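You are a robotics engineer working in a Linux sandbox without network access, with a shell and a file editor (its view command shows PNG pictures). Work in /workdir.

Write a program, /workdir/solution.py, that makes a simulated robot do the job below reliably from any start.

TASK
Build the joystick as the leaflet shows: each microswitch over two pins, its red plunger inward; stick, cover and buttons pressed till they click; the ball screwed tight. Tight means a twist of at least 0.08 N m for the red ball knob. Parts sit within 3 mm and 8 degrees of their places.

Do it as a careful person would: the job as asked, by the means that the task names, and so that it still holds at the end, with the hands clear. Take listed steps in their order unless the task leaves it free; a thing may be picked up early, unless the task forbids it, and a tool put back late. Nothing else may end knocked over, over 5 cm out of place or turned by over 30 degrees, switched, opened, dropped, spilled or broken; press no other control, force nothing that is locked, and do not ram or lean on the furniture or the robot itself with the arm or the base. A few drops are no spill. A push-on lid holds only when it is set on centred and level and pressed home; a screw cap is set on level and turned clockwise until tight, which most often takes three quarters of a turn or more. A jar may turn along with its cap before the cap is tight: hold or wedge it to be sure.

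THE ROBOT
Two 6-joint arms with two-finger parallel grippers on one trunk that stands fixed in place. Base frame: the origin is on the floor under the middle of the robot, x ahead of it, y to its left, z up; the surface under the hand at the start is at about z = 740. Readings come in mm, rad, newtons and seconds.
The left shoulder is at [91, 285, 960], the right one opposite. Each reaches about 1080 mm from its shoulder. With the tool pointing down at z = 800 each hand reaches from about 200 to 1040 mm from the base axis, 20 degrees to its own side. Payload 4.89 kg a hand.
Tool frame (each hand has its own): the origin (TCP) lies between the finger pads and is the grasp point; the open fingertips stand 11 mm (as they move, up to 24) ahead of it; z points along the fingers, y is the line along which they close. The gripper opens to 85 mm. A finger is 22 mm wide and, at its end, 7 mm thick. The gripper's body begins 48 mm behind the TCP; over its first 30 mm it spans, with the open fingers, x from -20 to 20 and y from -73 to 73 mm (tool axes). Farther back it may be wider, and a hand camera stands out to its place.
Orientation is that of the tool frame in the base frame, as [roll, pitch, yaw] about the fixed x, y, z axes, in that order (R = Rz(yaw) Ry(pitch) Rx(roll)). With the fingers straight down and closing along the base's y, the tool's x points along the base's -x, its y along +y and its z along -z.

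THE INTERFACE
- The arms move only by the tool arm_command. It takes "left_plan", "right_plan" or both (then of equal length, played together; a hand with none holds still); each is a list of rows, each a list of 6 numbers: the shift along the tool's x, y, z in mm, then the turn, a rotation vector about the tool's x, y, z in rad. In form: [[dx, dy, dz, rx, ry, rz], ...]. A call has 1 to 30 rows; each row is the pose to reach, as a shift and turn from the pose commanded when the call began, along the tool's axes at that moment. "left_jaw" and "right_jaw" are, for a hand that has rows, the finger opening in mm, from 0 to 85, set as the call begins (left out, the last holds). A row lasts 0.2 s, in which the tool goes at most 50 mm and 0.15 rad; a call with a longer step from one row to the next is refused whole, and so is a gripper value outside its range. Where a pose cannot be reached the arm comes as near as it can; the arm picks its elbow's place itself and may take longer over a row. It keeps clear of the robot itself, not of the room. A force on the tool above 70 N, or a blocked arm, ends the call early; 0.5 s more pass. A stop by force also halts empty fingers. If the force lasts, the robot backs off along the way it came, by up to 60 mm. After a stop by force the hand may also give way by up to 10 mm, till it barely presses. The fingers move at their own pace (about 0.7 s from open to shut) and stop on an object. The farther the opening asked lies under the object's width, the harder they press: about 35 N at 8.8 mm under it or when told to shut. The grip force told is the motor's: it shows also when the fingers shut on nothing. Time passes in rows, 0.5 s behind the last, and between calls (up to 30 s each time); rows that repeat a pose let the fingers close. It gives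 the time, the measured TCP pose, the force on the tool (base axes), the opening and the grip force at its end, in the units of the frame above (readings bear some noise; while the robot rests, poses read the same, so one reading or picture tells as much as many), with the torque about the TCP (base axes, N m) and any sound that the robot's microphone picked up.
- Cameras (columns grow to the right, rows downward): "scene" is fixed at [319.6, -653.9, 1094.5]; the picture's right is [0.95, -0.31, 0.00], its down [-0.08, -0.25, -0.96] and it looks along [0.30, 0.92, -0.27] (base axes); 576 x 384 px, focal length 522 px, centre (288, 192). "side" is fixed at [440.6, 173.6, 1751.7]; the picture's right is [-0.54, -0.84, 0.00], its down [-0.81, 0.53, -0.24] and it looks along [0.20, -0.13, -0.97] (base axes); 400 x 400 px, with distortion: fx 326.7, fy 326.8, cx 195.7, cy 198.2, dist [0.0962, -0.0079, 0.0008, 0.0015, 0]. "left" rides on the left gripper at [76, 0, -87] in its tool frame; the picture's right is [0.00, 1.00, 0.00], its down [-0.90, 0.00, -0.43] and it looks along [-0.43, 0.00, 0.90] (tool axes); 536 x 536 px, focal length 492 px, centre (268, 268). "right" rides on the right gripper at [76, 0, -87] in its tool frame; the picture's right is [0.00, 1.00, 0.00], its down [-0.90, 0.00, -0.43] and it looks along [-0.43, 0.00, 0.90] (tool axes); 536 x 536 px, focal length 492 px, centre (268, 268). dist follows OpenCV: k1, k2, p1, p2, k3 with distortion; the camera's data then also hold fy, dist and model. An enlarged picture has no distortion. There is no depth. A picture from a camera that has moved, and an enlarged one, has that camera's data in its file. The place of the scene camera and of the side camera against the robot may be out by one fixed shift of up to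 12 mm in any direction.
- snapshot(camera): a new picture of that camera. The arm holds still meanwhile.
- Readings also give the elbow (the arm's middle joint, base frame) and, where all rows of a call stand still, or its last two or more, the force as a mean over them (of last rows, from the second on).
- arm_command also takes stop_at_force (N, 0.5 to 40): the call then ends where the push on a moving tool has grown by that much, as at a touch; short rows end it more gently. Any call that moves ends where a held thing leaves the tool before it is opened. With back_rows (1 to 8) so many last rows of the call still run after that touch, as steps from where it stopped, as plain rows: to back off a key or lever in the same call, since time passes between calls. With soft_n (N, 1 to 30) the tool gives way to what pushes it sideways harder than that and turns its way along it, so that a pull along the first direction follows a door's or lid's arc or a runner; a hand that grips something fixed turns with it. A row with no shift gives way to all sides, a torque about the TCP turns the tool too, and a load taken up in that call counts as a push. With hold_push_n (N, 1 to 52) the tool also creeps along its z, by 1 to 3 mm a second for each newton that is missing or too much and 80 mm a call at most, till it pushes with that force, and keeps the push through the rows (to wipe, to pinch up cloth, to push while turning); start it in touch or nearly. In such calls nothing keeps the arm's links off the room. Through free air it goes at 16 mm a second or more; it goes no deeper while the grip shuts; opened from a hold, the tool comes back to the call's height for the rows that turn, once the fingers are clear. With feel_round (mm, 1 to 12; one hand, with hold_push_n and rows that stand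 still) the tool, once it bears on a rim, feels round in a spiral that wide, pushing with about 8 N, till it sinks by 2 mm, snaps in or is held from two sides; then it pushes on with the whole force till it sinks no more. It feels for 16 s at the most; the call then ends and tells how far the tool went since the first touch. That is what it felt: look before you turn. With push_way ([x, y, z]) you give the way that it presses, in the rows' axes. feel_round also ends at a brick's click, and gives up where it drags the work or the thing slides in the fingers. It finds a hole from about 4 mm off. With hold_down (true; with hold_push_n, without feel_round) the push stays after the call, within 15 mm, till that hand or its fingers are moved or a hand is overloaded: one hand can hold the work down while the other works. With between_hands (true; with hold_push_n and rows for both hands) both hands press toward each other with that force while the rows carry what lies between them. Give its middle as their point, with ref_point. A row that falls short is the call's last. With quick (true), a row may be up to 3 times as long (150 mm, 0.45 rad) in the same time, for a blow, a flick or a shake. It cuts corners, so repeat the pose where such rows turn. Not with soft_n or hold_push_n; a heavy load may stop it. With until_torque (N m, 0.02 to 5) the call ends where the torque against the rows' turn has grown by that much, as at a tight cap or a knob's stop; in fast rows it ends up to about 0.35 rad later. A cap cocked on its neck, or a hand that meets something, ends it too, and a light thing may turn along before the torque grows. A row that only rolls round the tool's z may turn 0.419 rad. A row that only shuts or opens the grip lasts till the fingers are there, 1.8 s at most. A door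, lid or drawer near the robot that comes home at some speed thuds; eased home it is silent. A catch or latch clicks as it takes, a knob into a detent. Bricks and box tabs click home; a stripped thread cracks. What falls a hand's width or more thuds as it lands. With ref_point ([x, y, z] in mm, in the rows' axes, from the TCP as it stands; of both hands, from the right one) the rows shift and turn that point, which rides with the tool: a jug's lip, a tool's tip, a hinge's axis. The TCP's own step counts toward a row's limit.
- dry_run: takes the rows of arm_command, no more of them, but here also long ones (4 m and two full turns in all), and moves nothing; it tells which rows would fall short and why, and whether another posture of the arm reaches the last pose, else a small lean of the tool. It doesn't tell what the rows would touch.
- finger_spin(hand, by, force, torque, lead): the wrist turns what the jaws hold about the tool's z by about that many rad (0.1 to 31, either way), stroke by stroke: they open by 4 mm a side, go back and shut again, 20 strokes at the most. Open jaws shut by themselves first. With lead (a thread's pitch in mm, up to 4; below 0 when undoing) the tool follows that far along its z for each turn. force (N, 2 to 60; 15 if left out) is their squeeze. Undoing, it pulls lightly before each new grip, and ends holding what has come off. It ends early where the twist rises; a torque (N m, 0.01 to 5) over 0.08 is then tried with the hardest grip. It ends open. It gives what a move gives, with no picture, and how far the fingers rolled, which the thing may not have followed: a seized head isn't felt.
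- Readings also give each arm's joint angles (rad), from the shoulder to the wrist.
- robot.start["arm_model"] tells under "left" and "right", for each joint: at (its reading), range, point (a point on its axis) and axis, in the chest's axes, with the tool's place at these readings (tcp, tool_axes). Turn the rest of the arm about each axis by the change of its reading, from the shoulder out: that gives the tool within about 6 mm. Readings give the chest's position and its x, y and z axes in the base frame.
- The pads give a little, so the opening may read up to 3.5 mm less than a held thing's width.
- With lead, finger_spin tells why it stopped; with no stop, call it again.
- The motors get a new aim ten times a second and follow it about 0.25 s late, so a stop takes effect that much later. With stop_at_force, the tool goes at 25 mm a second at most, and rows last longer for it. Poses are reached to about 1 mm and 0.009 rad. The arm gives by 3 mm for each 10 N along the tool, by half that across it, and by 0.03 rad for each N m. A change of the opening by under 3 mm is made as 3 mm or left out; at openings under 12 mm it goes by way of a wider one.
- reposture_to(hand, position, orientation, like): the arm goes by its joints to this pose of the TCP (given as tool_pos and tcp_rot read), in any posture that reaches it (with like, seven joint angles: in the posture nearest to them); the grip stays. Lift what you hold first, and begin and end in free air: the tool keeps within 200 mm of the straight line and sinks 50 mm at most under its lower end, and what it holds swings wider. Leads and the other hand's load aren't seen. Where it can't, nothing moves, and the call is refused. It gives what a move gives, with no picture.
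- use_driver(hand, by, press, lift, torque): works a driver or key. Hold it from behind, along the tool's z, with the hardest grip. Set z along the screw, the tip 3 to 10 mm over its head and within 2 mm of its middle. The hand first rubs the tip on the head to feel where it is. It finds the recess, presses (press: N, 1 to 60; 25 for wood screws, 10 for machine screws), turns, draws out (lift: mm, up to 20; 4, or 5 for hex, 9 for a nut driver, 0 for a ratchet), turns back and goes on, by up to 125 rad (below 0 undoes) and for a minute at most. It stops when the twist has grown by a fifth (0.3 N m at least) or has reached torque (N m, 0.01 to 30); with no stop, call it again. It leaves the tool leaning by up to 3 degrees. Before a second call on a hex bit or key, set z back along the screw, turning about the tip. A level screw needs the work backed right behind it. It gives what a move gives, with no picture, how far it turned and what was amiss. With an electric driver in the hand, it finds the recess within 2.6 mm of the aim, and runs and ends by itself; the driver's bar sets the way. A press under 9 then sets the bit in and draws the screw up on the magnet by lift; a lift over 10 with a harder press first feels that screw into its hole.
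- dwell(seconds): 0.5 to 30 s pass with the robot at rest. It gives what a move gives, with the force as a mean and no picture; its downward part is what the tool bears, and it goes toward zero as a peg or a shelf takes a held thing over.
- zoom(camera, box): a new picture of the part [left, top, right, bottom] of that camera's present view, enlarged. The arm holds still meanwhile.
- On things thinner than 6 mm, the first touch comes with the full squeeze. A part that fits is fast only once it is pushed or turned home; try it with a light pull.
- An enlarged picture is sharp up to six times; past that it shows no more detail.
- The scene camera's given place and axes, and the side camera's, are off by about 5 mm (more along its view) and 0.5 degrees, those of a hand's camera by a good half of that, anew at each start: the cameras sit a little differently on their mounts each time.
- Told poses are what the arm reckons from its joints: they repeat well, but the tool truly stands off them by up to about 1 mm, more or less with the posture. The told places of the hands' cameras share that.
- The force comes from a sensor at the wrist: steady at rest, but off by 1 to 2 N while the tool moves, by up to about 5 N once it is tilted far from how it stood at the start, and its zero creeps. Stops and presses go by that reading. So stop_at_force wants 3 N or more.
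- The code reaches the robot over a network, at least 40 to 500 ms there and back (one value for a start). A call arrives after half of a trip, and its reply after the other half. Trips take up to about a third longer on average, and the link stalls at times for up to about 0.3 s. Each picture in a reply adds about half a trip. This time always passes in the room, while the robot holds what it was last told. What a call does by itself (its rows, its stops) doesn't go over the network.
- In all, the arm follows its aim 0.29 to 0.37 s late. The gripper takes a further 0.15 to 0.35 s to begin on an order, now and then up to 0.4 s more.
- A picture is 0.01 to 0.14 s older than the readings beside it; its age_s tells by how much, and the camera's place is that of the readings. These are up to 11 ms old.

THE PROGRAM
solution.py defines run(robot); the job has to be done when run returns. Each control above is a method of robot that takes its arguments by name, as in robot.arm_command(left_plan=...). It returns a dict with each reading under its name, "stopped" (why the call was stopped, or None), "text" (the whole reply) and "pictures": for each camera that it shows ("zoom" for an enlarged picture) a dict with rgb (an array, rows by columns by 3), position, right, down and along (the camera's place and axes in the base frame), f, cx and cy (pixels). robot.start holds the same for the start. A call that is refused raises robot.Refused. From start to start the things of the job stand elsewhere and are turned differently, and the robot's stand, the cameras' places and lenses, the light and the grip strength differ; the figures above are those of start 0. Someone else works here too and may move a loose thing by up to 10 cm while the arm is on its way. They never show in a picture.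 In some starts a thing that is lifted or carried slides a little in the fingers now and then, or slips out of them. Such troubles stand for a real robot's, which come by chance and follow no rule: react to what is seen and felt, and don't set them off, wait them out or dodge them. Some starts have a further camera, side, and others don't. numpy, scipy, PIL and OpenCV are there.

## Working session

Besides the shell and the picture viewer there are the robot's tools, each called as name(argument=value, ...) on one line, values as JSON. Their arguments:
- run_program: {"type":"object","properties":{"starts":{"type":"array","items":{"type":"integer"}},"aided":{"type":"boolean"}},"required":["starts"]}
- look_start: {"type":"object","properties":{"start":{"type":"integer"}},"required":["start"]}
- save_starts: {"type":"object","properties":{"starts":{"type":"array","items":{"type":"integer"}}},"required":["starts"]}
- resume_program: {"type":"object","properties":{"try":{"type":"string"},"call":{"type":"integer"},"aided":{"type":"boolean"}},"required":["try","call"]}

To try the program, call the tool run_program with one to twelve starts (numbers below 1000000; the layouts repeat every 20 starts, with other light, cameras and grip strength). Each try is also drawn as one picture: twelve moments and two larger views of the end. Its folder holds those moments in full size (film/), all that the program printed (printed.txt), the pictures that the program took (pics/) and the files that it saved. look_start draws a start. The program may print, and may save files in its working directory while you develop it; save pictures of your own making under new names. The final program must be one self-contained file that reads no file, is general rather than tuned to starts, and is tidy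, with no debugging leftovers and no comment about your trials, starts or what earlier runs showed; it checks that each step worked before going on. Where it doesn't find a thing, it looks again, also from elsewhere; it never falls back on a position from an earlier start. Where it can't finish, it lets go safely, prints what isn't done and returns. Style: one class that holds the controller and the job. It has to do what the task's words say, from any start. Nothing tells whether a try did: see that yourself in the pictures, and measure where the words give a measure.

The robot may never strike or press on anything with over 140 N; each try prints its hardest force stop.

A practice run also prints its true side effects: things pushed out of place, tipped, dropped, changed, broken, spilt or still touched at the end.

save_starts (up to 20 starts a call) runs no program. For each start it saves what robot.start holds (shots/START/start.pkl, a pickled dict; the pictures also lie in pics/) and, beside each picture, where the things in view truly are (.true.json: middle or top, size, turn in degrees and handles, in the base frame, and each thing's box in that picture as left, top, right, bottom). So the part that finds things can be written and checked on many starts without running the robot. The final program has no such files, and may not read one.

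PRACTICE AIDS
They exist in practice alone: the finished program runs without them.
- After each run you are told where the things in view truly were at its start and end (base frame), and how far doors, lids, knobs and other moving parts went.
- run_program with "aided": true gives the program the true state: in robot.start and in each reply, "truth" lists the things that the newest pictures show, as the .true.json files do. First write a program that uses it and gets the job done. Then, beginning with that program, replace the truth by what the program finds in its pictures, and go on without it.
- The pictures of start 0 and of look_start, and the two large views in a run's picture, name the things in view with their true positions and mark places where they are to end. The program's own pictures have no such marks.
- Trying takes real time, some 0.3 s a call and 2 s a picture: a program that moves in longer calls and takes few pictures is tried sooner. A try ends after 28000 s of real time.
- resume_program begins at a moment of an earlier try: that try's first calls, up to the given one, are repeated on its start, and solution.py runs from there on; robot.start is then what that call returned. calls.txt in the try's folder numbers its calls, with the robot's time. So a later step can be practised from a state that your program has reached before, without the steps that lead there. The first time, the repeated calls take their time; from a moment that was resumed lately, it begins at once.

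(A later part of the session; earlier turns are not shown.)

```bash
cd /workdir; ls; wc -l src/*.py; cat src/a_head.py src/b_shapes.py
```

```text
__pycache__
dev
pics
runs
shots
solution.py
src
start0
tools_list.py
   69 src/a_head.py
  219 src/b_shapes.py
  298 src/c_vision.py
   79 src/d_job.py
  469 src/e_class.py
 1134 total
"""Builds the joystick kit with two arms, guided by the hand cameras.

Lengths are in mm, angles in rad, poses are 4 x 4 matrices. A part's own frame has its origin
under its middle, with z up when the part stands as it is built in.
"""
from collections import Counter
from types import SimpleNamespace

import cv2
import numpy as np
from scipy.optimize import least_squares
from scipy.spatial import KDTree
from scipy.spatial.transform import Rotation

TABLE = 740.0
SIDE = {"left": 1, "right": -1}
FINGERS_DOWN = np.diag([-1.0, 1.0, -1.0, 1.0])
PICTURE = 536


# ---------------------------------------------------------------- poses

def frame(x=0.0, y=0.0, z=0.0, yaw=0.0, pitch=0.0, roll=0.0):
    pose = np.eye(4)
    pose[:3, :3] = Rotation.from_euler("xyz", [roll, pitch, yaw]).as_matrix()
    pose[:3, 3] = x, y, z
    return pose


def inverse(pose):
    return np.linalg.inv(pose)


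def carry(pose, points):
    return np.asarray(points, float) @ pose[:3, :3].T + pose[:3, 3]


def raised(pose, height):
    return frame(z=height) @ pose


def from_steps(steps):
    """The pose (or poses) of a shift and a rotation vector."""
    steps = np.asarray(steps, float)
    pose = np.tile(np.eye(4), steps.shape[:-1] + (1, 1))
    pose[..., :3, :3] = Rotation.from_rotvec(steps[..., 3:]).as_matrix()
    pose[..., :3, 3] = steps[..., :3]
    return pose


def to_steps(pose):
    return np.r_[pose[:3, 3], Rotation.from_matrix(pose[:3, :3]).as_rotvec()]


def wrap(angle):
    return (angle + np.pi) % (2 * np.pi) - np.pi


def heading(pose):
    return np.arctan2(-pose[0, 1], pose[1, 1])


def apart(a, b):
    """The distance of two poses as seen from above."""
    return np.linalg.norm(a[:2, 3] - b[:2, 3])


def lean(pose):
    return np.arccos(min(1.0, abs(pose[2, 2])))


# ---------------------------------------------------------------- the shapes of the kit

# What tells the inside of an edge from its outside, as weights on red, green and blue.
EITHER, LIGHTER, DARKER, REDDER, YELLOWER, GREYER = range(6)
CONTRASTS = np.array([[0, 0, 0], [.33, .33, .33], [-.33, -.33, -.33], [.7, -.5, -.2],
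                      [.4, .4, -.8], [-.7, 0, .7]], np.float32)
# An edge shows always, or only on the side that is turned to, or away from, the camera.
ALWAYS, NEAR, FAR = 0, 1, -1
QUARTERS = np.arange(4) * np.pi / 2


def circle(radius, x=0.0, y=0.0, count=16):
    turn = np.arange(count) * 2 * np.pi / count
    return np.c_[x + radius * np.cos(turn), y + radius * np.sin(turn)]


def oblong(length, width, x=0.0, y=0.0):
    return np.array([[-1, -1], [1, -1], [1, 1], [-1, 1]]) * [length / 2, width / 2] + [x, y]


def turned(points, yaw):
    return np.asarray(points, float) @ frame(yaw=yaw)[:2, :2].T


def along(corners, spacing, margin=0.0):
    """Points and directions along a closed outline, leaving a margin at each corner."""
    points, directions = [], []
    for a, b in zip(corners, np.roll(corners, -1, axis=0)):
        length = np.linalg.norm(b - a)
        count = max(1, round((length - 2 * margin) / spacing))
        reach = margin + (np.arange(count) + 0.5) * (length - 2 * margin) / count
        points.append(a + np.outer(reach, (b - a) / length))
        directions.append(np.tile((b - a) / length, (count, 1)))
    return np.vstack(points), np.vstack(directions)


def edge(corners, z, contrast, side=ALWAYS, spacing=2.0, margin=0.0):
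    """Edge samples, each a row of: point, direction (inside on its left), contrast, side."""
    points, directions = along(corners, spacing, margin)
    ones = np.ones(len(points))
    return np.c_[points, z * ones, directions, 0 * ones, contrast * ones, side * ones]


def rim(radius, z, contrast, side=ALWAYS, x=0.0, y=0.0, count=32):
    corners = circle(radius / np.cos(np.pi / count), x, y, count)
    return edge(corners, z, contrast, side, spacing=1e3)


def patch(length, width, spacing, x=0.0, y=0.0):
    axes = [np.linspace(-s / 2, s / 2, max(2, round(s / spacing) + 1)) for s in (length, width)]
    return np.stack(np.meshgrid(*axes), -1).reshape(-1, 2) + [x, y]


def fence(length, width, spacing, x=0.0, y=0.0):
    return along(oblong(length, width, x, y), spacing)[0]


def prism(corners, bottom, top):
    """An upright convex solid: its corners, the planes that bound it and points on its skin."""
    def at(points, z):
        return np.c_[points, np.full(len(points), z)]
    _, directions = along(corners, 1e3)
    normals = np.c_[directions[:, 1], -directions[:, 0]]
    planes = np.r_[np.c_[at(normals, 0), -(normals * corners).sum(1)],
                   [[0, 0, 1, -top], [0, 0, -1, bottom]]]
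    outline = np.r_[corners, along(corners, 6)[0]]
    levels = np.linspace(bottom, top, 2 + int((top - bottom) / 10))
    return SimpleNamespace(corners=np.r_[at(corners, bottom), at(corners, top)], planes=planes,
                           skin=np.vstack([at(outline, z) for z in levels]))


def shape(solids, edges=(), drums=(), ball=None, colours=(), grid=1.5, period=2 * np.pi):
    """A part's model.

    drums are upright cylinders whose flanks show: (x, y, radius, bottom, top, contrast).
    colours tell what a view from above shows: (colour, heights, points); with several heights
    the colour may lie at any one of them. After the turn period the part looks the same.
    """
    skin = np.vstack([solid.skin for solid in solids])
    return SimpleNamespace(solids=solids, edges=np.vstack([np.empty((0, 8)), *edges]),
                           drums=list(drums), ball=ball, colours=colours, grid=grid, period=period,
                           skin=skin, height=skin[:, 2].max(),
                           radius=np.linalg.norm(skin[:, :2], axis=1).max())


DECK = 21.0
PINS = [turned(pin, yaw) for yaw in QUARTERS for pin in ((4.5, -16.5), (-16.5, -25.5))]
FIRE = [(-48.0, 38.0), (48.0, 38.0)]
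ARROWS = [turned([(28, -5.2), (37.3, 0), (28, 5.2)], yaw) for yaw in QUARTERS]

SHAPES = {
    "base": shape(
        [prism(oblong(140, 120), 0, 11), prism(oblong(131, 111), 11, DECK - 0.3),
         *(prism(circle(3, x, 0, 8), DECK, 43) for x in (-48, 48)),
         *(prism(circle(1.2, *pin, 4), DECK, 29) for pin in PINS)],
        [*(rim(11, z, REDDER, side, *at) for at in FIRE for z, side in ((22, FAR), (DECK, NEAR))),
         edge(oblong(133.3, 113.3), 18.75, LIGHTER, spacing=6, margin=3),
         edge(oblong(128.8, 108.8), DECK, EITHER, spacing=9, margin=3),
         edge(oblong(8.2, 8.2), 20, DARKER, NEAR, spacing=1.2, margin=1),
         edge(oblong(8.2, 8.2), 20, DARKER, FAR, spacing=1.2, margin=1)],
        drums=[(*pin, 1.4, 22, 27, DARKER) for pin in PINS],
        colours=[*(("reddish", [22], circle(7.7, *at, 8)) for at in FIRE),
                 ("light", [DECK], np.r_[patch(116, 20, 15, 0, -36), patch(56, 10, 14, 0, 46)]),
                 ("table", [0, DECK], fence(156, 136, 25))],
        grid=2.0),
    "switch": shape(
        [prism(oblong(28, 16), 0, 10.3), prism(oblong(4.5, 2.4, 6, 9.2), 2.7, 7.6)],
        [edge(oblong(28, 16), 10.3, EITHER, margin=1.8),
         edge(oblong(28, 16), 0, DARKER, NEAR, spacing=3, margin=1.8),
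         rim(1.65, 10.3, DARKER, x=10.5, y=4.5, count=16),
         rim(1.65, 10.3, DARKER, x=-10.5, y=-4.5, count=16),
         edge(oblong(3.45, 4.6, 5.15, 5.75), 10.3, REDDER, spacing=0.8, margin=0.5)[:-11],
         edge(oblong(3.45, 4.6, 5.15, 5.75), 10.3, REDDER, spacing=0.8, margin=0.5)[-4:]],
        colours=[("reddish", [10.3], np.array([[5.2, 5.8], [5.2, 7]])),
                 ("dark", [10.3], np.r_[patch(23, 2, 4, 0, -4.8), patch(9, 2, 4, -7, 4.8),
                                        patch(2, 9, 4, 11, 0)]),
                 ("table", [0, 10.3], fence(35, 23, 6))],
        grid=1.0),
    "stick": shape(
        [prism(oblong(7.8, 7.8), 0, 9.5), prism(oblong(20, 20), 9.5, 18),
         prism(circle(4.9, count=12), 18, 65), prism(circle(2.8, count=8), 65, 75.5)],
        [edge(oblong(20.1, 20.1), 18, EITHER, spacing=1.3, margin=1),
         edge(oblong(20.1, 20.1), 9.5, EITHER, NEAR, margin=1),
         rim(2, 76, EITHER, count=16)],
        drums=[(0, 0, 5, 24, 62, EITHER), (0, 0, 2.93, 67, 74, EITHER)],
        colours=[("light", [18], fence(15, 15, 4)), ("table", [9.5, 18], fence(28, 28, 6))],
        grid=1.0, period=np.pi / 2),
    "plate": shape(
        [prism(oblong(112, 40), 0, 8)],
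        [edge(oblong(112, 40), 8, EITHER, spacing=4, margin=5),
         edge(oblong(112, 40), 0, EITHER, NEAR, spacing=8, margin=5),
         rim(8.9, 8, EITHER, count=24),
         *(rim(3.3, 8, EITHER, x=x, count=16) for x in (-48, 48))],
        colours=[("yellow", [8], fence(104, 32, 10)), ("table", [0, 8], fence(121, 49, 12))],
        grid=2.0, period=np.pi),
    "cover": shape(
        [prism(oblong(138, 118), 0, 35.5), prism(circle(22), 35.5, 47.5)],
        [*(edge(arrow, 36, REDDER, spacing=1.3, margin=1.2) for arrow in ARROWS),
         *(rim(11.8, 36, EITHER, x=x, y=y, count=24) for x, y in FIRE),
         rim(10, 48, EITHER, count=24),
         edge(oblong(139.2, 119.2), 35.4, EITHER, FAR, spacing=7, margin=6),
         edge(oblong(140, 120), 0, DARKER, NEAR, spacing=12, margin=6)],
        colours=[("warm", [36], np.array([turned([31, 0], yaw) for yaw in QUARTERS])),
                 ("dark", [36], np.r_[fence(128, 108, 14), circle(16, count=6),
                                      circle(32, count=8)[1::2]]),
                 ("white", [36], patch(40, 3, 3, 0, -49)),
                 ("table", [0, 36], fence(154, 134, 20))],
        grid=2.0),
    "button": shape(
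        [prism(circle(11.4), 0, 18), prism(circle(13.8), 18, 25), prism(circle(9.8), 25, 29)],
        [rim(14, 25, EITHER, FAR, count=48), rim(14, 18, EITHER, NEAR), rim(14, 25, EITHER, NEAR),
         rim(11.6, 1.7, EITHER, NEAR, count=48), rim(10, 29, EITHER, NEAR, count=24)],
        drums=[(0, 0, 11.6, 3, 17, EITHER), (0, 0, 14, 18.5, 24.5, EITHER)],
        colours=[("red", [26], np.r_[circle(11.5), circle(6, count=6)]),
                 ("table", [5, 26], circle(16.5))],
        period=0),
    "washer": shape(
        [prism(circle(18.8), 0, 2), prism(circle(8.8), 2, 11.5)],
        [rim(19, 2, GREYER, FAR, count=48), rim(19, 2, LIGHTER, NEAR, count=48),
         rim(5.42, 12, DARKER), rim(8.4, 12, EITHER, NEAR)],
        colours=[("light", [2], circle(15.5)), ("table", [1], circle(23))],
        period=0),
    "ball": shape(
        [prism(circle(9), 0, 5), prism(circle(17.5), 5, 36)],
        ball=(18.5, 17.5),
        colours=[("red", [18.5], np.r_[circle(15.5), circle(8, count=6)]),
                 ("table", [18.5], circle(23))],
        period=0),
    "holder": shape(
        [prism(oblong(44, 44), 0, 14)],
        [edge(oblong(43.6, 43.6), 14, EITHER, spacing=3, margin=2),
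         edge(oblong(9, 9), 13, DARKER, spacing=1.5, margin=1)],
        colours=[("reddish", [14], fence(36, 36, 8)), ("table", [0, 14], fence(53, 53, 10))],
        period=np.pi / 2),
    "pack": shape(
        [prism(oblong(88, 52), 0, 26)],
        [edge(oblong(87, 51), 25.5, EITHER, FAR, spacing=4, margin=4),
         edge(oblong(88, 52), 0, DARKER, NEAR, spacing=4, margin=4)],
        colours=[("reddish", [26], patch(60, 4, 10, 0, 14)),
                 ("dark", [26], fence(83, 47, 10)), ("table", [0, 26], fence(100, 64, 14))],
        grid=2.0),
}


# ---------------------------------------------------------------- the hand

def fingertip(gap):
    """How far the fingertips stand ahead of the TCP at this opening."""
    return np.sqrt(57.15 ** 2 - (gap / 2 - 5.3) ** 2) - 32.4


def hand_boxes(gap):
    """The hand in its tool frame as boxes (low corner, high corner): fingers first."""
    tip, inner = fingertip(gap), gap / 2
    boxes = []
    for half_x, near, far, low, high in ((11.3, 0, 7, 0, 39), (7.5, 7, 14.5, 7, 42),
                                         (16, 0, 35, 41, 62)):
        for side in (-1, 1):
            y = sorted((side * (inner + near), side * (inner + far)))
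            boxes.append([[-half_x, y[0], tip - high], [half_x, y[1], tip - low]])
    span = max(68, inner + 35)
    boxes += [[[-20, -span, -100], [20, span, -46]], [[-42, -42, -260], [42, 42, -62]],
              [[40, -26, -125], [106, 26, -66]]]
    return np.array(boxes)


def box_corners(box):
    return np.array([[x, y, z] for x in box[:, 0] for y in box[:, 1] for z in box[:, 2]])


def clearance(boxes, pose, points):
    """The least distance between boxes that stand at this pose and a cloud of points."""
    local = carry(inverse(pose), points)
    local = local[np.abs(local[:, :2]).max(1) < 150][:, None]
    outside = np.maximum(boxes[:, 0] - local, local - boxes[:, 1])
    distance = np.linalg.norm(np.maximum(outside, 0), axis=2) + np.minimum(outside.max(2), 0)
    return distance.min(initial=100.0)
```

```bash
cd /workdir; cat src/c_vision.py src/d_job.py
```

```text
# ---------------------------------------------------------------- pictures

def make_view(picture, tool, mount, gap, wood):
    """A hand camera's picture with its place, and with a mask of what the fingers hide."""
    view = SimpleNamespace(rgb=picture["rgb"].astype(np.float32), tool=tool, camera=tool @ mount,
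                           f=picture["f"], centre=np.array([picture["cx"], picture["cy"]]) - 0.5,
                           gap=gap, wood=wood, slopes={}, colours=None,
                           hidden=np.zeros(picture["rgb"].shape[:2], np.uint8))
    view.brightness = np.sqrt(cv2.GaussianBlur(view.rgb.mean(2), (0, 0), 4) + 10)
    for box in hand_boxes(gap)[:6]:
        mask_out(view, carry(tool, box_corners(box + [[-1.5, -0.7, 0], [1.5, 0.7, 1.5]])))
    return view


def project(view, points):
    local = (points - view.camera[:3, 3]) @ view.camera[:3, :3]
    return local[..., :2] / np.maximum(local[..., 2:], 1) * view.f + view.centre


def mask_out(view, corners):
    hull = cv2.convexHull(np.clip(project(view, corners), -2e4, 2e4).round().astype(np.int32))
    cv2.fillConvexPoly(view.hidden, hull, 1)


def sample(image, pixels, outside=0.0):
    return cv2.remap(image, pixels.astype(np.float32), None, cv2.INTER_LINEAR,
                     borderMode=cv2.BORDER_CONSTANT, borderValue=outside)


def log_colour(rgb):
    """Brightness, red over green and green over blue, as logarithms."""
    red, green, blue = cv2.split(np.log(cv2.GaussianBlur(rgb.astype(np.float32), (0, 0), 0.7) + 8))
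    return green, red - green, green - blue


def wood_colour(rgb):
    """The table top's colour, which serves as the camera's white balance."""
    light, red, yellow = log_colour(rgb)
    wood = (red > 0.03) & (red < 0.55) & (yellow > 0.18) & (yellow < 0.7) & (light > 3.8)
    return np.array([np.median(channel[wood]) for channel in (light, red, yellow)])


def colour_maps(view):
    """For each colour that the shapes name, how well every pixel fits it (0 to 1)."""
    def ramp(values, start, end):
        return np.clip((values - start) / (end - start), 0, 1)

    if view.colours is None:
        light, red, yellow = (c - np.float32(w) for c, w in zip(log_colour(view.rgb), view.wood))
        cool = -(0.16 * red + 0.25 * yellow) / 0.088
        wood = ramp(cool, 0.65, 0.4) * ramp(red, 0.2, 0.1) * ramp(yellow, 0.25, 0.13)
        weight = wood * (view.hidden == 0)
        total, count = (cv2.blur(cv2.blur(image, (91, 91)), (91, 91))
                        for image in (light * weight, weight))
        light = light - total / (count + 0.02)
        blue = ramp(cool, 1.45, 1.8) * ramp(light, -0.9, -0.6)
        grey = ramp(cool, 0.4, 0.7) * ramp(red, 0.06, -0.03) * (1 - blue)
        pure = ramp(red, 0.25, 0.45)
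        view.colours = {
            "table": np.maximum(wood, blue),
            "dark": grey * ramp(light, 0.08, -0.12),
            "light": grey * ramp(light, -0.15, 0.05),
            "white": 0.35 + 0.65 * grey * ramp(light, -0.3, -0.05),
            "red": pure,
            "reddish": np.maximum(pure, ramp(red - 0.64 * yellow, 0.08, 0.2)),
            "warm": ramp(cool, 0.6, 0.2) * ramp(light, -0.8, -0.5),
            "yellow": ramp(yellow, 0.1, 0.22) * ramp(red, 0.25, 0.15) * ramp(light, -0.4, -0.1)}
        for image in view.colours.values():
            image[view.hidden > 0] = 0.4
    return view.colours


def search_colours(view, model, centre, reach, floor=TABLE):
    """The best places for a model near centre, by its colours: a list of (score, pose)."""
    probes = [np.linalg.norm(points, axis=1).max() for _, _, points in model.colours]
    border = int(max(probes) / model.grid) + 2
    half = int(reach / model.grid) + border
    ticks = np.arange(-half, half + 1) * model.grid
    x, y = np.meshgrid(centre[0] + ticks, centre[1] + ticks)
    layers = [np.max([sample(colour_maps(view)[colour],
                             project(view, np.stack([x, y, np.full_like(x, floor + z)], -1)), 0.4)
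                      for z in heights], axis=0) for colour, heights, _ in model.colours]

    size = 2 * int(probes[0] / model.grid) + 3
    likely = cv2.dilate(layers[0], np.ones((size, size), np.uint8)) > 0.6
    likely[:border] = likely[-border:] = likely[:, :border] = likely[:, -border:] = False
    count = max(1, int(model.period * model.radius / model.grid / 2))
    yaws = np.arange(count) * model.period / count
    cell, turn = (a.ravel() for a in np.meshgrid(np.flatnonzero(likely), np.arange(count)))
    score = np.ones(len(cell), np.float32)
    for layer, (_, _, points) in zip(layers, model.colours):
        shifts = np.array([np.round(turned(points, yaw) / model.grid) for yaw in yaws], int)
        match = sum(layer.ravel()[cell + shift[turn]] for shift in (shifts @ [1, len(ticks)]).T)
        match = match / len(points)
        keep = match > 0.45
        cell, turn, score = cell[keep], turn[keep], (score * match)[keep]

    found = []
    while len(cell) and len(found) < 8:
        best = score.argmax()
        at = x.flat[cell[best]], y.flat[cell[best]]
        found.append((score[best] ** (1 / len(layers)), frame(*at, floor, yaws[turn[best]])))
        keep = np.hypot(x.flat[cell] - at[0], y.flat[cell] - at[1]) > 0.9 * model.radius
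        cell, turn, score = cell[keep], turn[keep], score[keep]
    return found


def outline(model, eye):
    """A model's edge samples for a camera at eye, with the contours of its round bodies."""
    edges = model.edges
    facing = ((eye[:2] - edges[:, :2]) * edges[:, [4, 3]] * [1, -1]).sum(1)
    rows = [edges[edges[:, 7] * facing >= 0, :7]]
    for x, y, radius, bottom, top, contrast in model.drums:
        distance = np.hypot(eye[0] - x, eye[1] - y)
        if distance > max(2 * radius, 0.15 * abs(eye[2] - top)):
            levels = np.linspace(bottom, top, int((top - bottom) / 2.5) + 1)
            for side in (-1, 1):
                turn = np.arctan2(eye[1] - y, eye[0] - x) + side * np.arccos(radius / distance)
                flank = x + radius * np.cos(turn), y + radius * np.sin(turn)
                rows.append([[*flank, z, 0, 0, side, contrast] for z in levels])
    if model.ball:
        height, radius = model.ball
        sight = eye - [0, 0, height]
        ratio = radius / np.linalg.norm(sight)
        axes = Rotation.align_vectors([sight], [[0, 0, 1]])[0]
        ring = rim(radius * np.sqrt(1 - ratio ** 2), radius * ratio, REDDER, count=64)
        rows.append(np.c_[axes.apply(ring[:, :3]) + [0, 0, height], axes.apply(ring[:, 3:6]),
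                          ring[:, 6]])
    return np.vstack(rows)


def shadowed(points, eye, planes):
    """Which points a convex solid, given by its planes, hides from the eye."""
    start = points @ planes[:, :3].T + planes[:, 3] + 0.25
    change = (eye - points) @ planes[:, :3].T
    crossing = -start / np.where(np.abs(change) < 1e-9, 1e-9, change)
    enter = np.where(change <= -1e-9, crossing, 0).max(1, initial=0)
    leave = np.where(change > -1e-9, crossing, 1).min(1, initial=1)
    return enter < leave


def visible_edges(view, parts, others=(), held=False):
    """Points, directions and contrasts of what a view shows of parts, each a (model, pose)."""
    eye = view.camera[:3, 3]
    rows = []
    for model, pose in parts:
        local = outline(model, carry(inverse(pose), eye))
        rows.append(np.c_[carry(pose, local[:, :3]), local[:, 3:6] @ pose[:3, :3].T, local[:, 6]])
    rows = np.vstack(rows)
    pixels = project(view, rows[:, :3])
    shown = (np.abs(pixels - PICTURE / 2) < PICTURE / 2 - 4).all(1)
    free = sample(view.hidden, pixels[None])[0] == 0
    if held:
        in_tool = carry(inverse(view.tool), rows[:, :3])
        free |= np.abs(in_tool[:, 1]) < view.gap / 2 - 0.7
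    rows = rows[shown & free]
    for model, pose in [*parts, *others]:
        if model.ball and len(parts) == 1 and model is parts[0][0]:
            continue
        for solid in model.solids:
            rows = rows[~shadowed(rows[:, :3], eye, solid.planes @ inverse(pose))]
    return rows[:, :3], rows[:, 3:6], CONTRASTS[rows[:, 6].astype(int)] * (not held)


def outward(view, points, directions):
    """The pixels of edge points and the normals there that point out of the part."""
    pixels = project(view, points)
    tangent = project(view, points + 0.1 * directions) - pixels
    tangent /= np.linalg.norm(tangent, axis=-1, keepdims=True) + 1e-9
    return pixels, tangent[..., ::-1] * [-1, 1]


def edge_strength(view, blur, pixels, normals, contrasts):
    """The height of the colour step across pixels, in the sense that contrasts asks for."""
    if blur not in view.slopes:
        smooth = cv2.GaussianBlur(view.rgb, (0, 0), blur)
        view.slopes[blur] = [cv2.Sobel(smooth, -1, *order, scale=np.hypot(blur, 0.8) / 3.2)
                             for order in ((1, 0), (0, 1))]
    normals = normals.astype(np.float32)
    step = sum(sample(slope, pixels) * normals[..., [axis]]
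               for axis, slope in enumerate(view.slopes[blur]))
    return np.where(contrasts.any(-1), np.maximum(0, -(step * contrasts).sum(-1)),
                    np.sqrt((step ** 2).mean(-1)))


def edge_offsets(view, pixels, normals, contrasts, reach):
    """How far along its normal each expected edge is truly seen; NaN where it is not."""
    ticks = np.arange(-round(2 * reach) - 1, round(2 * reach) + 2) / 2
    line = pixels[:, None] + ticks[:, None] * normals[:, None]
    strength = np.mean([edge_strength(view, 0.8, line + shift * normals[:, None, ::-1] * [1, -1],
                                      normals[:, None], contrasts[:, None])
                        for shift in (-1.2, 0, 1.2)], axis=0)
    strength /= sample(view.brightness, pixels[:, None], 10.0)
    before, middle, after = strength[:, :-2], strength[:, 1:-1], strength[:, 2:]
    peaks = (middle >= before) & (middle > after) & (middle > 0.55)
    rank = peaks * middle / (middle + 2) * np.exp(-(ticks[1:-1] / reach) ** 2)
    best = np.arange(len(pixels)), rank.argmax(1)
    bend = np.minimum(before[best] - 2 * middle[best] + after[best], -1e-6)
    offsets = ticks[1:-1][best[1]] + np.clip((before[best] - after[best]) / bend, -1, 1) / 4
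    return np.where(peaks[best], offsets, np.nan)


def fit_edges(view, parts, pivot, spread, others=(), held=False):
    """Moves parts as one body onto their edges in the view.

    spread holds the likely error of each shift and turn about the frame pivot. Returns the
    motion, and the share of the expected edges that the view then bears out.
    """
    def motion(steps):
        return pivot @ from_steps(steps) @ inverse(pivot)

    def edges_at(steps):
        moved = [(model, motion(steps) @ pose) for model, pose in parts]
        return visible_edges(view, moved, others, held)

    spread = np.asarray(spread, float) + 1e-6
    steps = np.zeros(6)
    points, directions, contrasts = edges_at(steps)
    if len(points) < 20:
        return np.eye(4), 0.0
    scale = view.f / np.linalg.norm(points.mean(0) - view.camera[:3, 3])
    lever = np.linalg.norm(points - pivot[:3, 3], axis=1).mean()
    doubt = scale * max(spread[:3].max(), lever * spread[3:].max())

    # Random trials, drawn ever closer round the best ones, bring the edges within reach.
    random = np.random.default_rng(0)
    few = slice(None, None, len(points) // 150 + 1)
    trials = np.r_[[steps], random.normal(size=(1200, 6)) * spread]
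    for width in (0.3, 0.15, 0.07, 0.04):
        moves = motion(trials)
        turns = moves[:, :3, :3].transpose(0, 2, 1)
        pixels, normals = outward(view, points[few] @ turns + moves[:, None, :3, 3],
                                  directions[few] @ turns)
        blur = float(np.clip(round(width * doubt / 2), 1, 5))
        strength = edge_strength(view, blur, pixels, normals, contrasts[few])
        strength /= sample(view.brightness, pixels, 10.0)
        score = (strength / (strength + 2)).mean(1) - 0.002 * ((trials / spread) ** 2).sum(1)
        best = trials[np.argsort(-score)[:12]]
        trials = np.r_[best, np.repeat(best, 30, 0) + random.normal(size=(360, 6)) * spread * width]
    steps = best[0]

    tolerance = max(1.0, 0.2 * scale)
    for reach in tolerance * np.array([3.5, 3, 2.5, 2, 2, 1.5, 1.5]):
        points, directions, contrasts = edges_at(steps)
        if len(points) < 20:
            return np.eye(4), 0.0
        pixels, normals = outward(view, points, directions)
        offsets = edge_offsets(view, pixels, normals, contrasts, reach)
        back = carry(inverse(motion(steps)), points)
        slopes = np.array([((project(view, carry(motion(steps + 1e-2 * d), back)) - pixels)
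                            * normals).sum(1) * 1e2 for d in np.diag(spread)]).T
        weight = np.nan_to_num(1 / (1 + (3 * offsets / reach) ** 2)) * 7 / np.sqrt(len(points))
        weight /= 0.3 * tolerance
        change = np.linalg.lstsq(np.r_[slopes * weight[:, None], np.eye(6)],
                                 np.r_[np.nan_to_num(offsets) * weight, -steps / spread],
                                 rcond=None)[0]
        steps = steps + change * spread
    return motion(steps), float(np.mean(np.abs(offsets) < tolerance))


def fit_standing(view, kind, pose, shift=2.0, turn=0.06, others=()):
    """The pose of an upright part that is expected near pose, and the edges' support for it."""
    model = SHAPES[kind]
    spread = [shift, shift, 0.5, 0, 0, turn if model.period else 0]
    motion, support = fit_edges(view, [(model, pose)], pose, spread, others)
    return motion @ pose, support


def spot_things(view, kinds, centre, reach):
    """Upright things of these kinds that the view shows near centre."""
    things = []
    for kind in kinds:
        for score, pose in search_colours(view, SHAPES[kind], centre, reach):
            if score > 0.62:
                support = 0.7
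                if kind != "pack":
                    turn = 0.4 if kind == "stick" else 0.08
                    pose, support = fit_standing(view, kind, pose, 2.0, turn)
                things.append(SimpleNamespace(kind=kind, pose=pose, quality=score * support))
    return things


def covers(thing, other):
    """Whether the middle of other lies on the ground that thing takes up."""
    extent = np.abs(SHAPES[thing.kind].skin[:, :2]).max(0) + 5
    return (np.abs(carry(inverse(thing.pose), other.pose[:3, 3])[:2]) < extent).all()


def best_things(sightings, counts, least):
    """The surest sightings that do not overlap, at most counts[kind] of each kind."""
    things = []
    for new in sorted(sightings, key=lambda thing: -thing.quality):
        room = sum(thing.kind == new.kind for thing in things) < counts[new.kind]
        if room and new.quality > least and not any(covers(a, new) or covers(new, a) for a in things):
            things.append(new)
    return things


# ---------------------------------------------------------------- the job's figures

def part(count, width, tip, seats, lead_in, x=0.0, y=0.0, turns=None, clicks=False):
    """How a kind of part is held and built in.

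    The fingers close over width round the point (x, y), their tips at the height tip, turned
    by one of turns (any, if None). seats are its places on the base. It may first touch
    lead_in above its seat.
    """
    turns = np.arange(24) * np.pi / 12 if turns is None else turns
    grips = [frame(x, y, tip + fingertip(width), turn) @ FINGERS_DOWN for turn in turns]
    return SimpleNamespace(count=count, width=width, tip=tip, grips=grips, seats=seats,
                           lead_in=lead_in, clicks=clicks)


HALVES = (0.0, np.pi)
KIT = {
    "switch": part(4, 18.4, 4.0, [frame(yaw=yaw) @ frame(-6, -21, DECK) for yaw in QUARTERS], 8,
                   x=6.0, y=1.2, turns=HALVES),
    "stick": part(1, 10.0, 40.0, [frame(z=13.5)], 7.5, clicks=True),
    "plate": part(1, 40.0, 2.0, [frame(z=31.3)], 11.7, turns=HALVES),
    "cover": part(1, 44.0, 38.5, [frame(z=11.5)], 10, turns=QUARTERS, clicks=True),
    "button": part(2, 27.6, 20.0, [frame(*at, 29.5) for at in FIRE], 18, clicks=True),
    "washer": part(1, 18.0, 3.5, [frame(z=59.5)], 20),
    "ball": part(1, 34.6, 8.5, [frame(z=79)], 10.5),
}
BYSTANDERS = {"base": 1, "holder": 1, "pack": 1}
# Where the left camera surveys the table (x, y, distance); the right one mirrors it.
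SURVEY = [(620, 200, 520), (470, 130, 400), (740, 130, 400), (480, 330, 400), (740, 330, 400)]
TRAVEL = TABLE + 130
TIGHT = 0.2
PARKED = (450, 480, 1000)


def mid_yaw(hand, pose):
    """The tool's heading at this place when the wrist is in the middle of its range."""
    ahead, inward = pose[0, 3] - 60, 420 - SIDE[hand] * pose[1, 3]
    offset = np.arcsin(min(1.0, 133.5 / np.hypot(ahead, inward)))
    return -SIDE[hand] * (np.arctan2(inward, ahead) - offset)


def wrist_turn(hand, pose):
    return wrap(heading(pose) - mid_yaw(hand, pose))


def wrist_cost(hand, pose):
    turn = abs(wrist_turn(hand, pose))
    return turn ** 2 + 100 * (turn > 2.9)


def stretch(hand, pose):
    return np.hypot(pose[0, 3] - 60, pose[1, 3] - 420 * SIDE[hand])


def path(hand, start, goal, step):
    """Poses on the straight way to goal, turning the way round that the wrist allows."""
    turn = (wrist_turn(hand, goal) + mid_yaw(hand, goal)
            - wrist_turn(hand, start) - mid_yaw(hand, start))
    shift = goal[:3, 3] - start[:3, 3]
    tilt = to_steps(inverse(start) @ frame(yaw=-turn) @ goal) * [0, 0, 0, 1, 1, 1]
    count = int(max(np.linalg.norm(shift) / step, (abs(turn) + np.linalg.norm(tilt)) / 0.14)) + 1
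    poses = []
    for share in np.arange(1, count + 1) / count:
        pose = frame(yaw=turn * share) @ start @ from_steps(tilt * share)
        pose[:3, 3] = start[:3, 3] + shift * share
        poses.append(pose)
    return poses


def at_height(pose, z):
    return raised(pose, z - pose[2, 3])


def like_seats(kind, seat):
    """The turns of a seat that are all the same for this kind of part."""
    period = SHAPES[kind].period or np.pi / 12
    return [seat @ frame(yaw=yaw) for yaw in np.arange(0, 2 * np.pi - 1e-6, period)]
```

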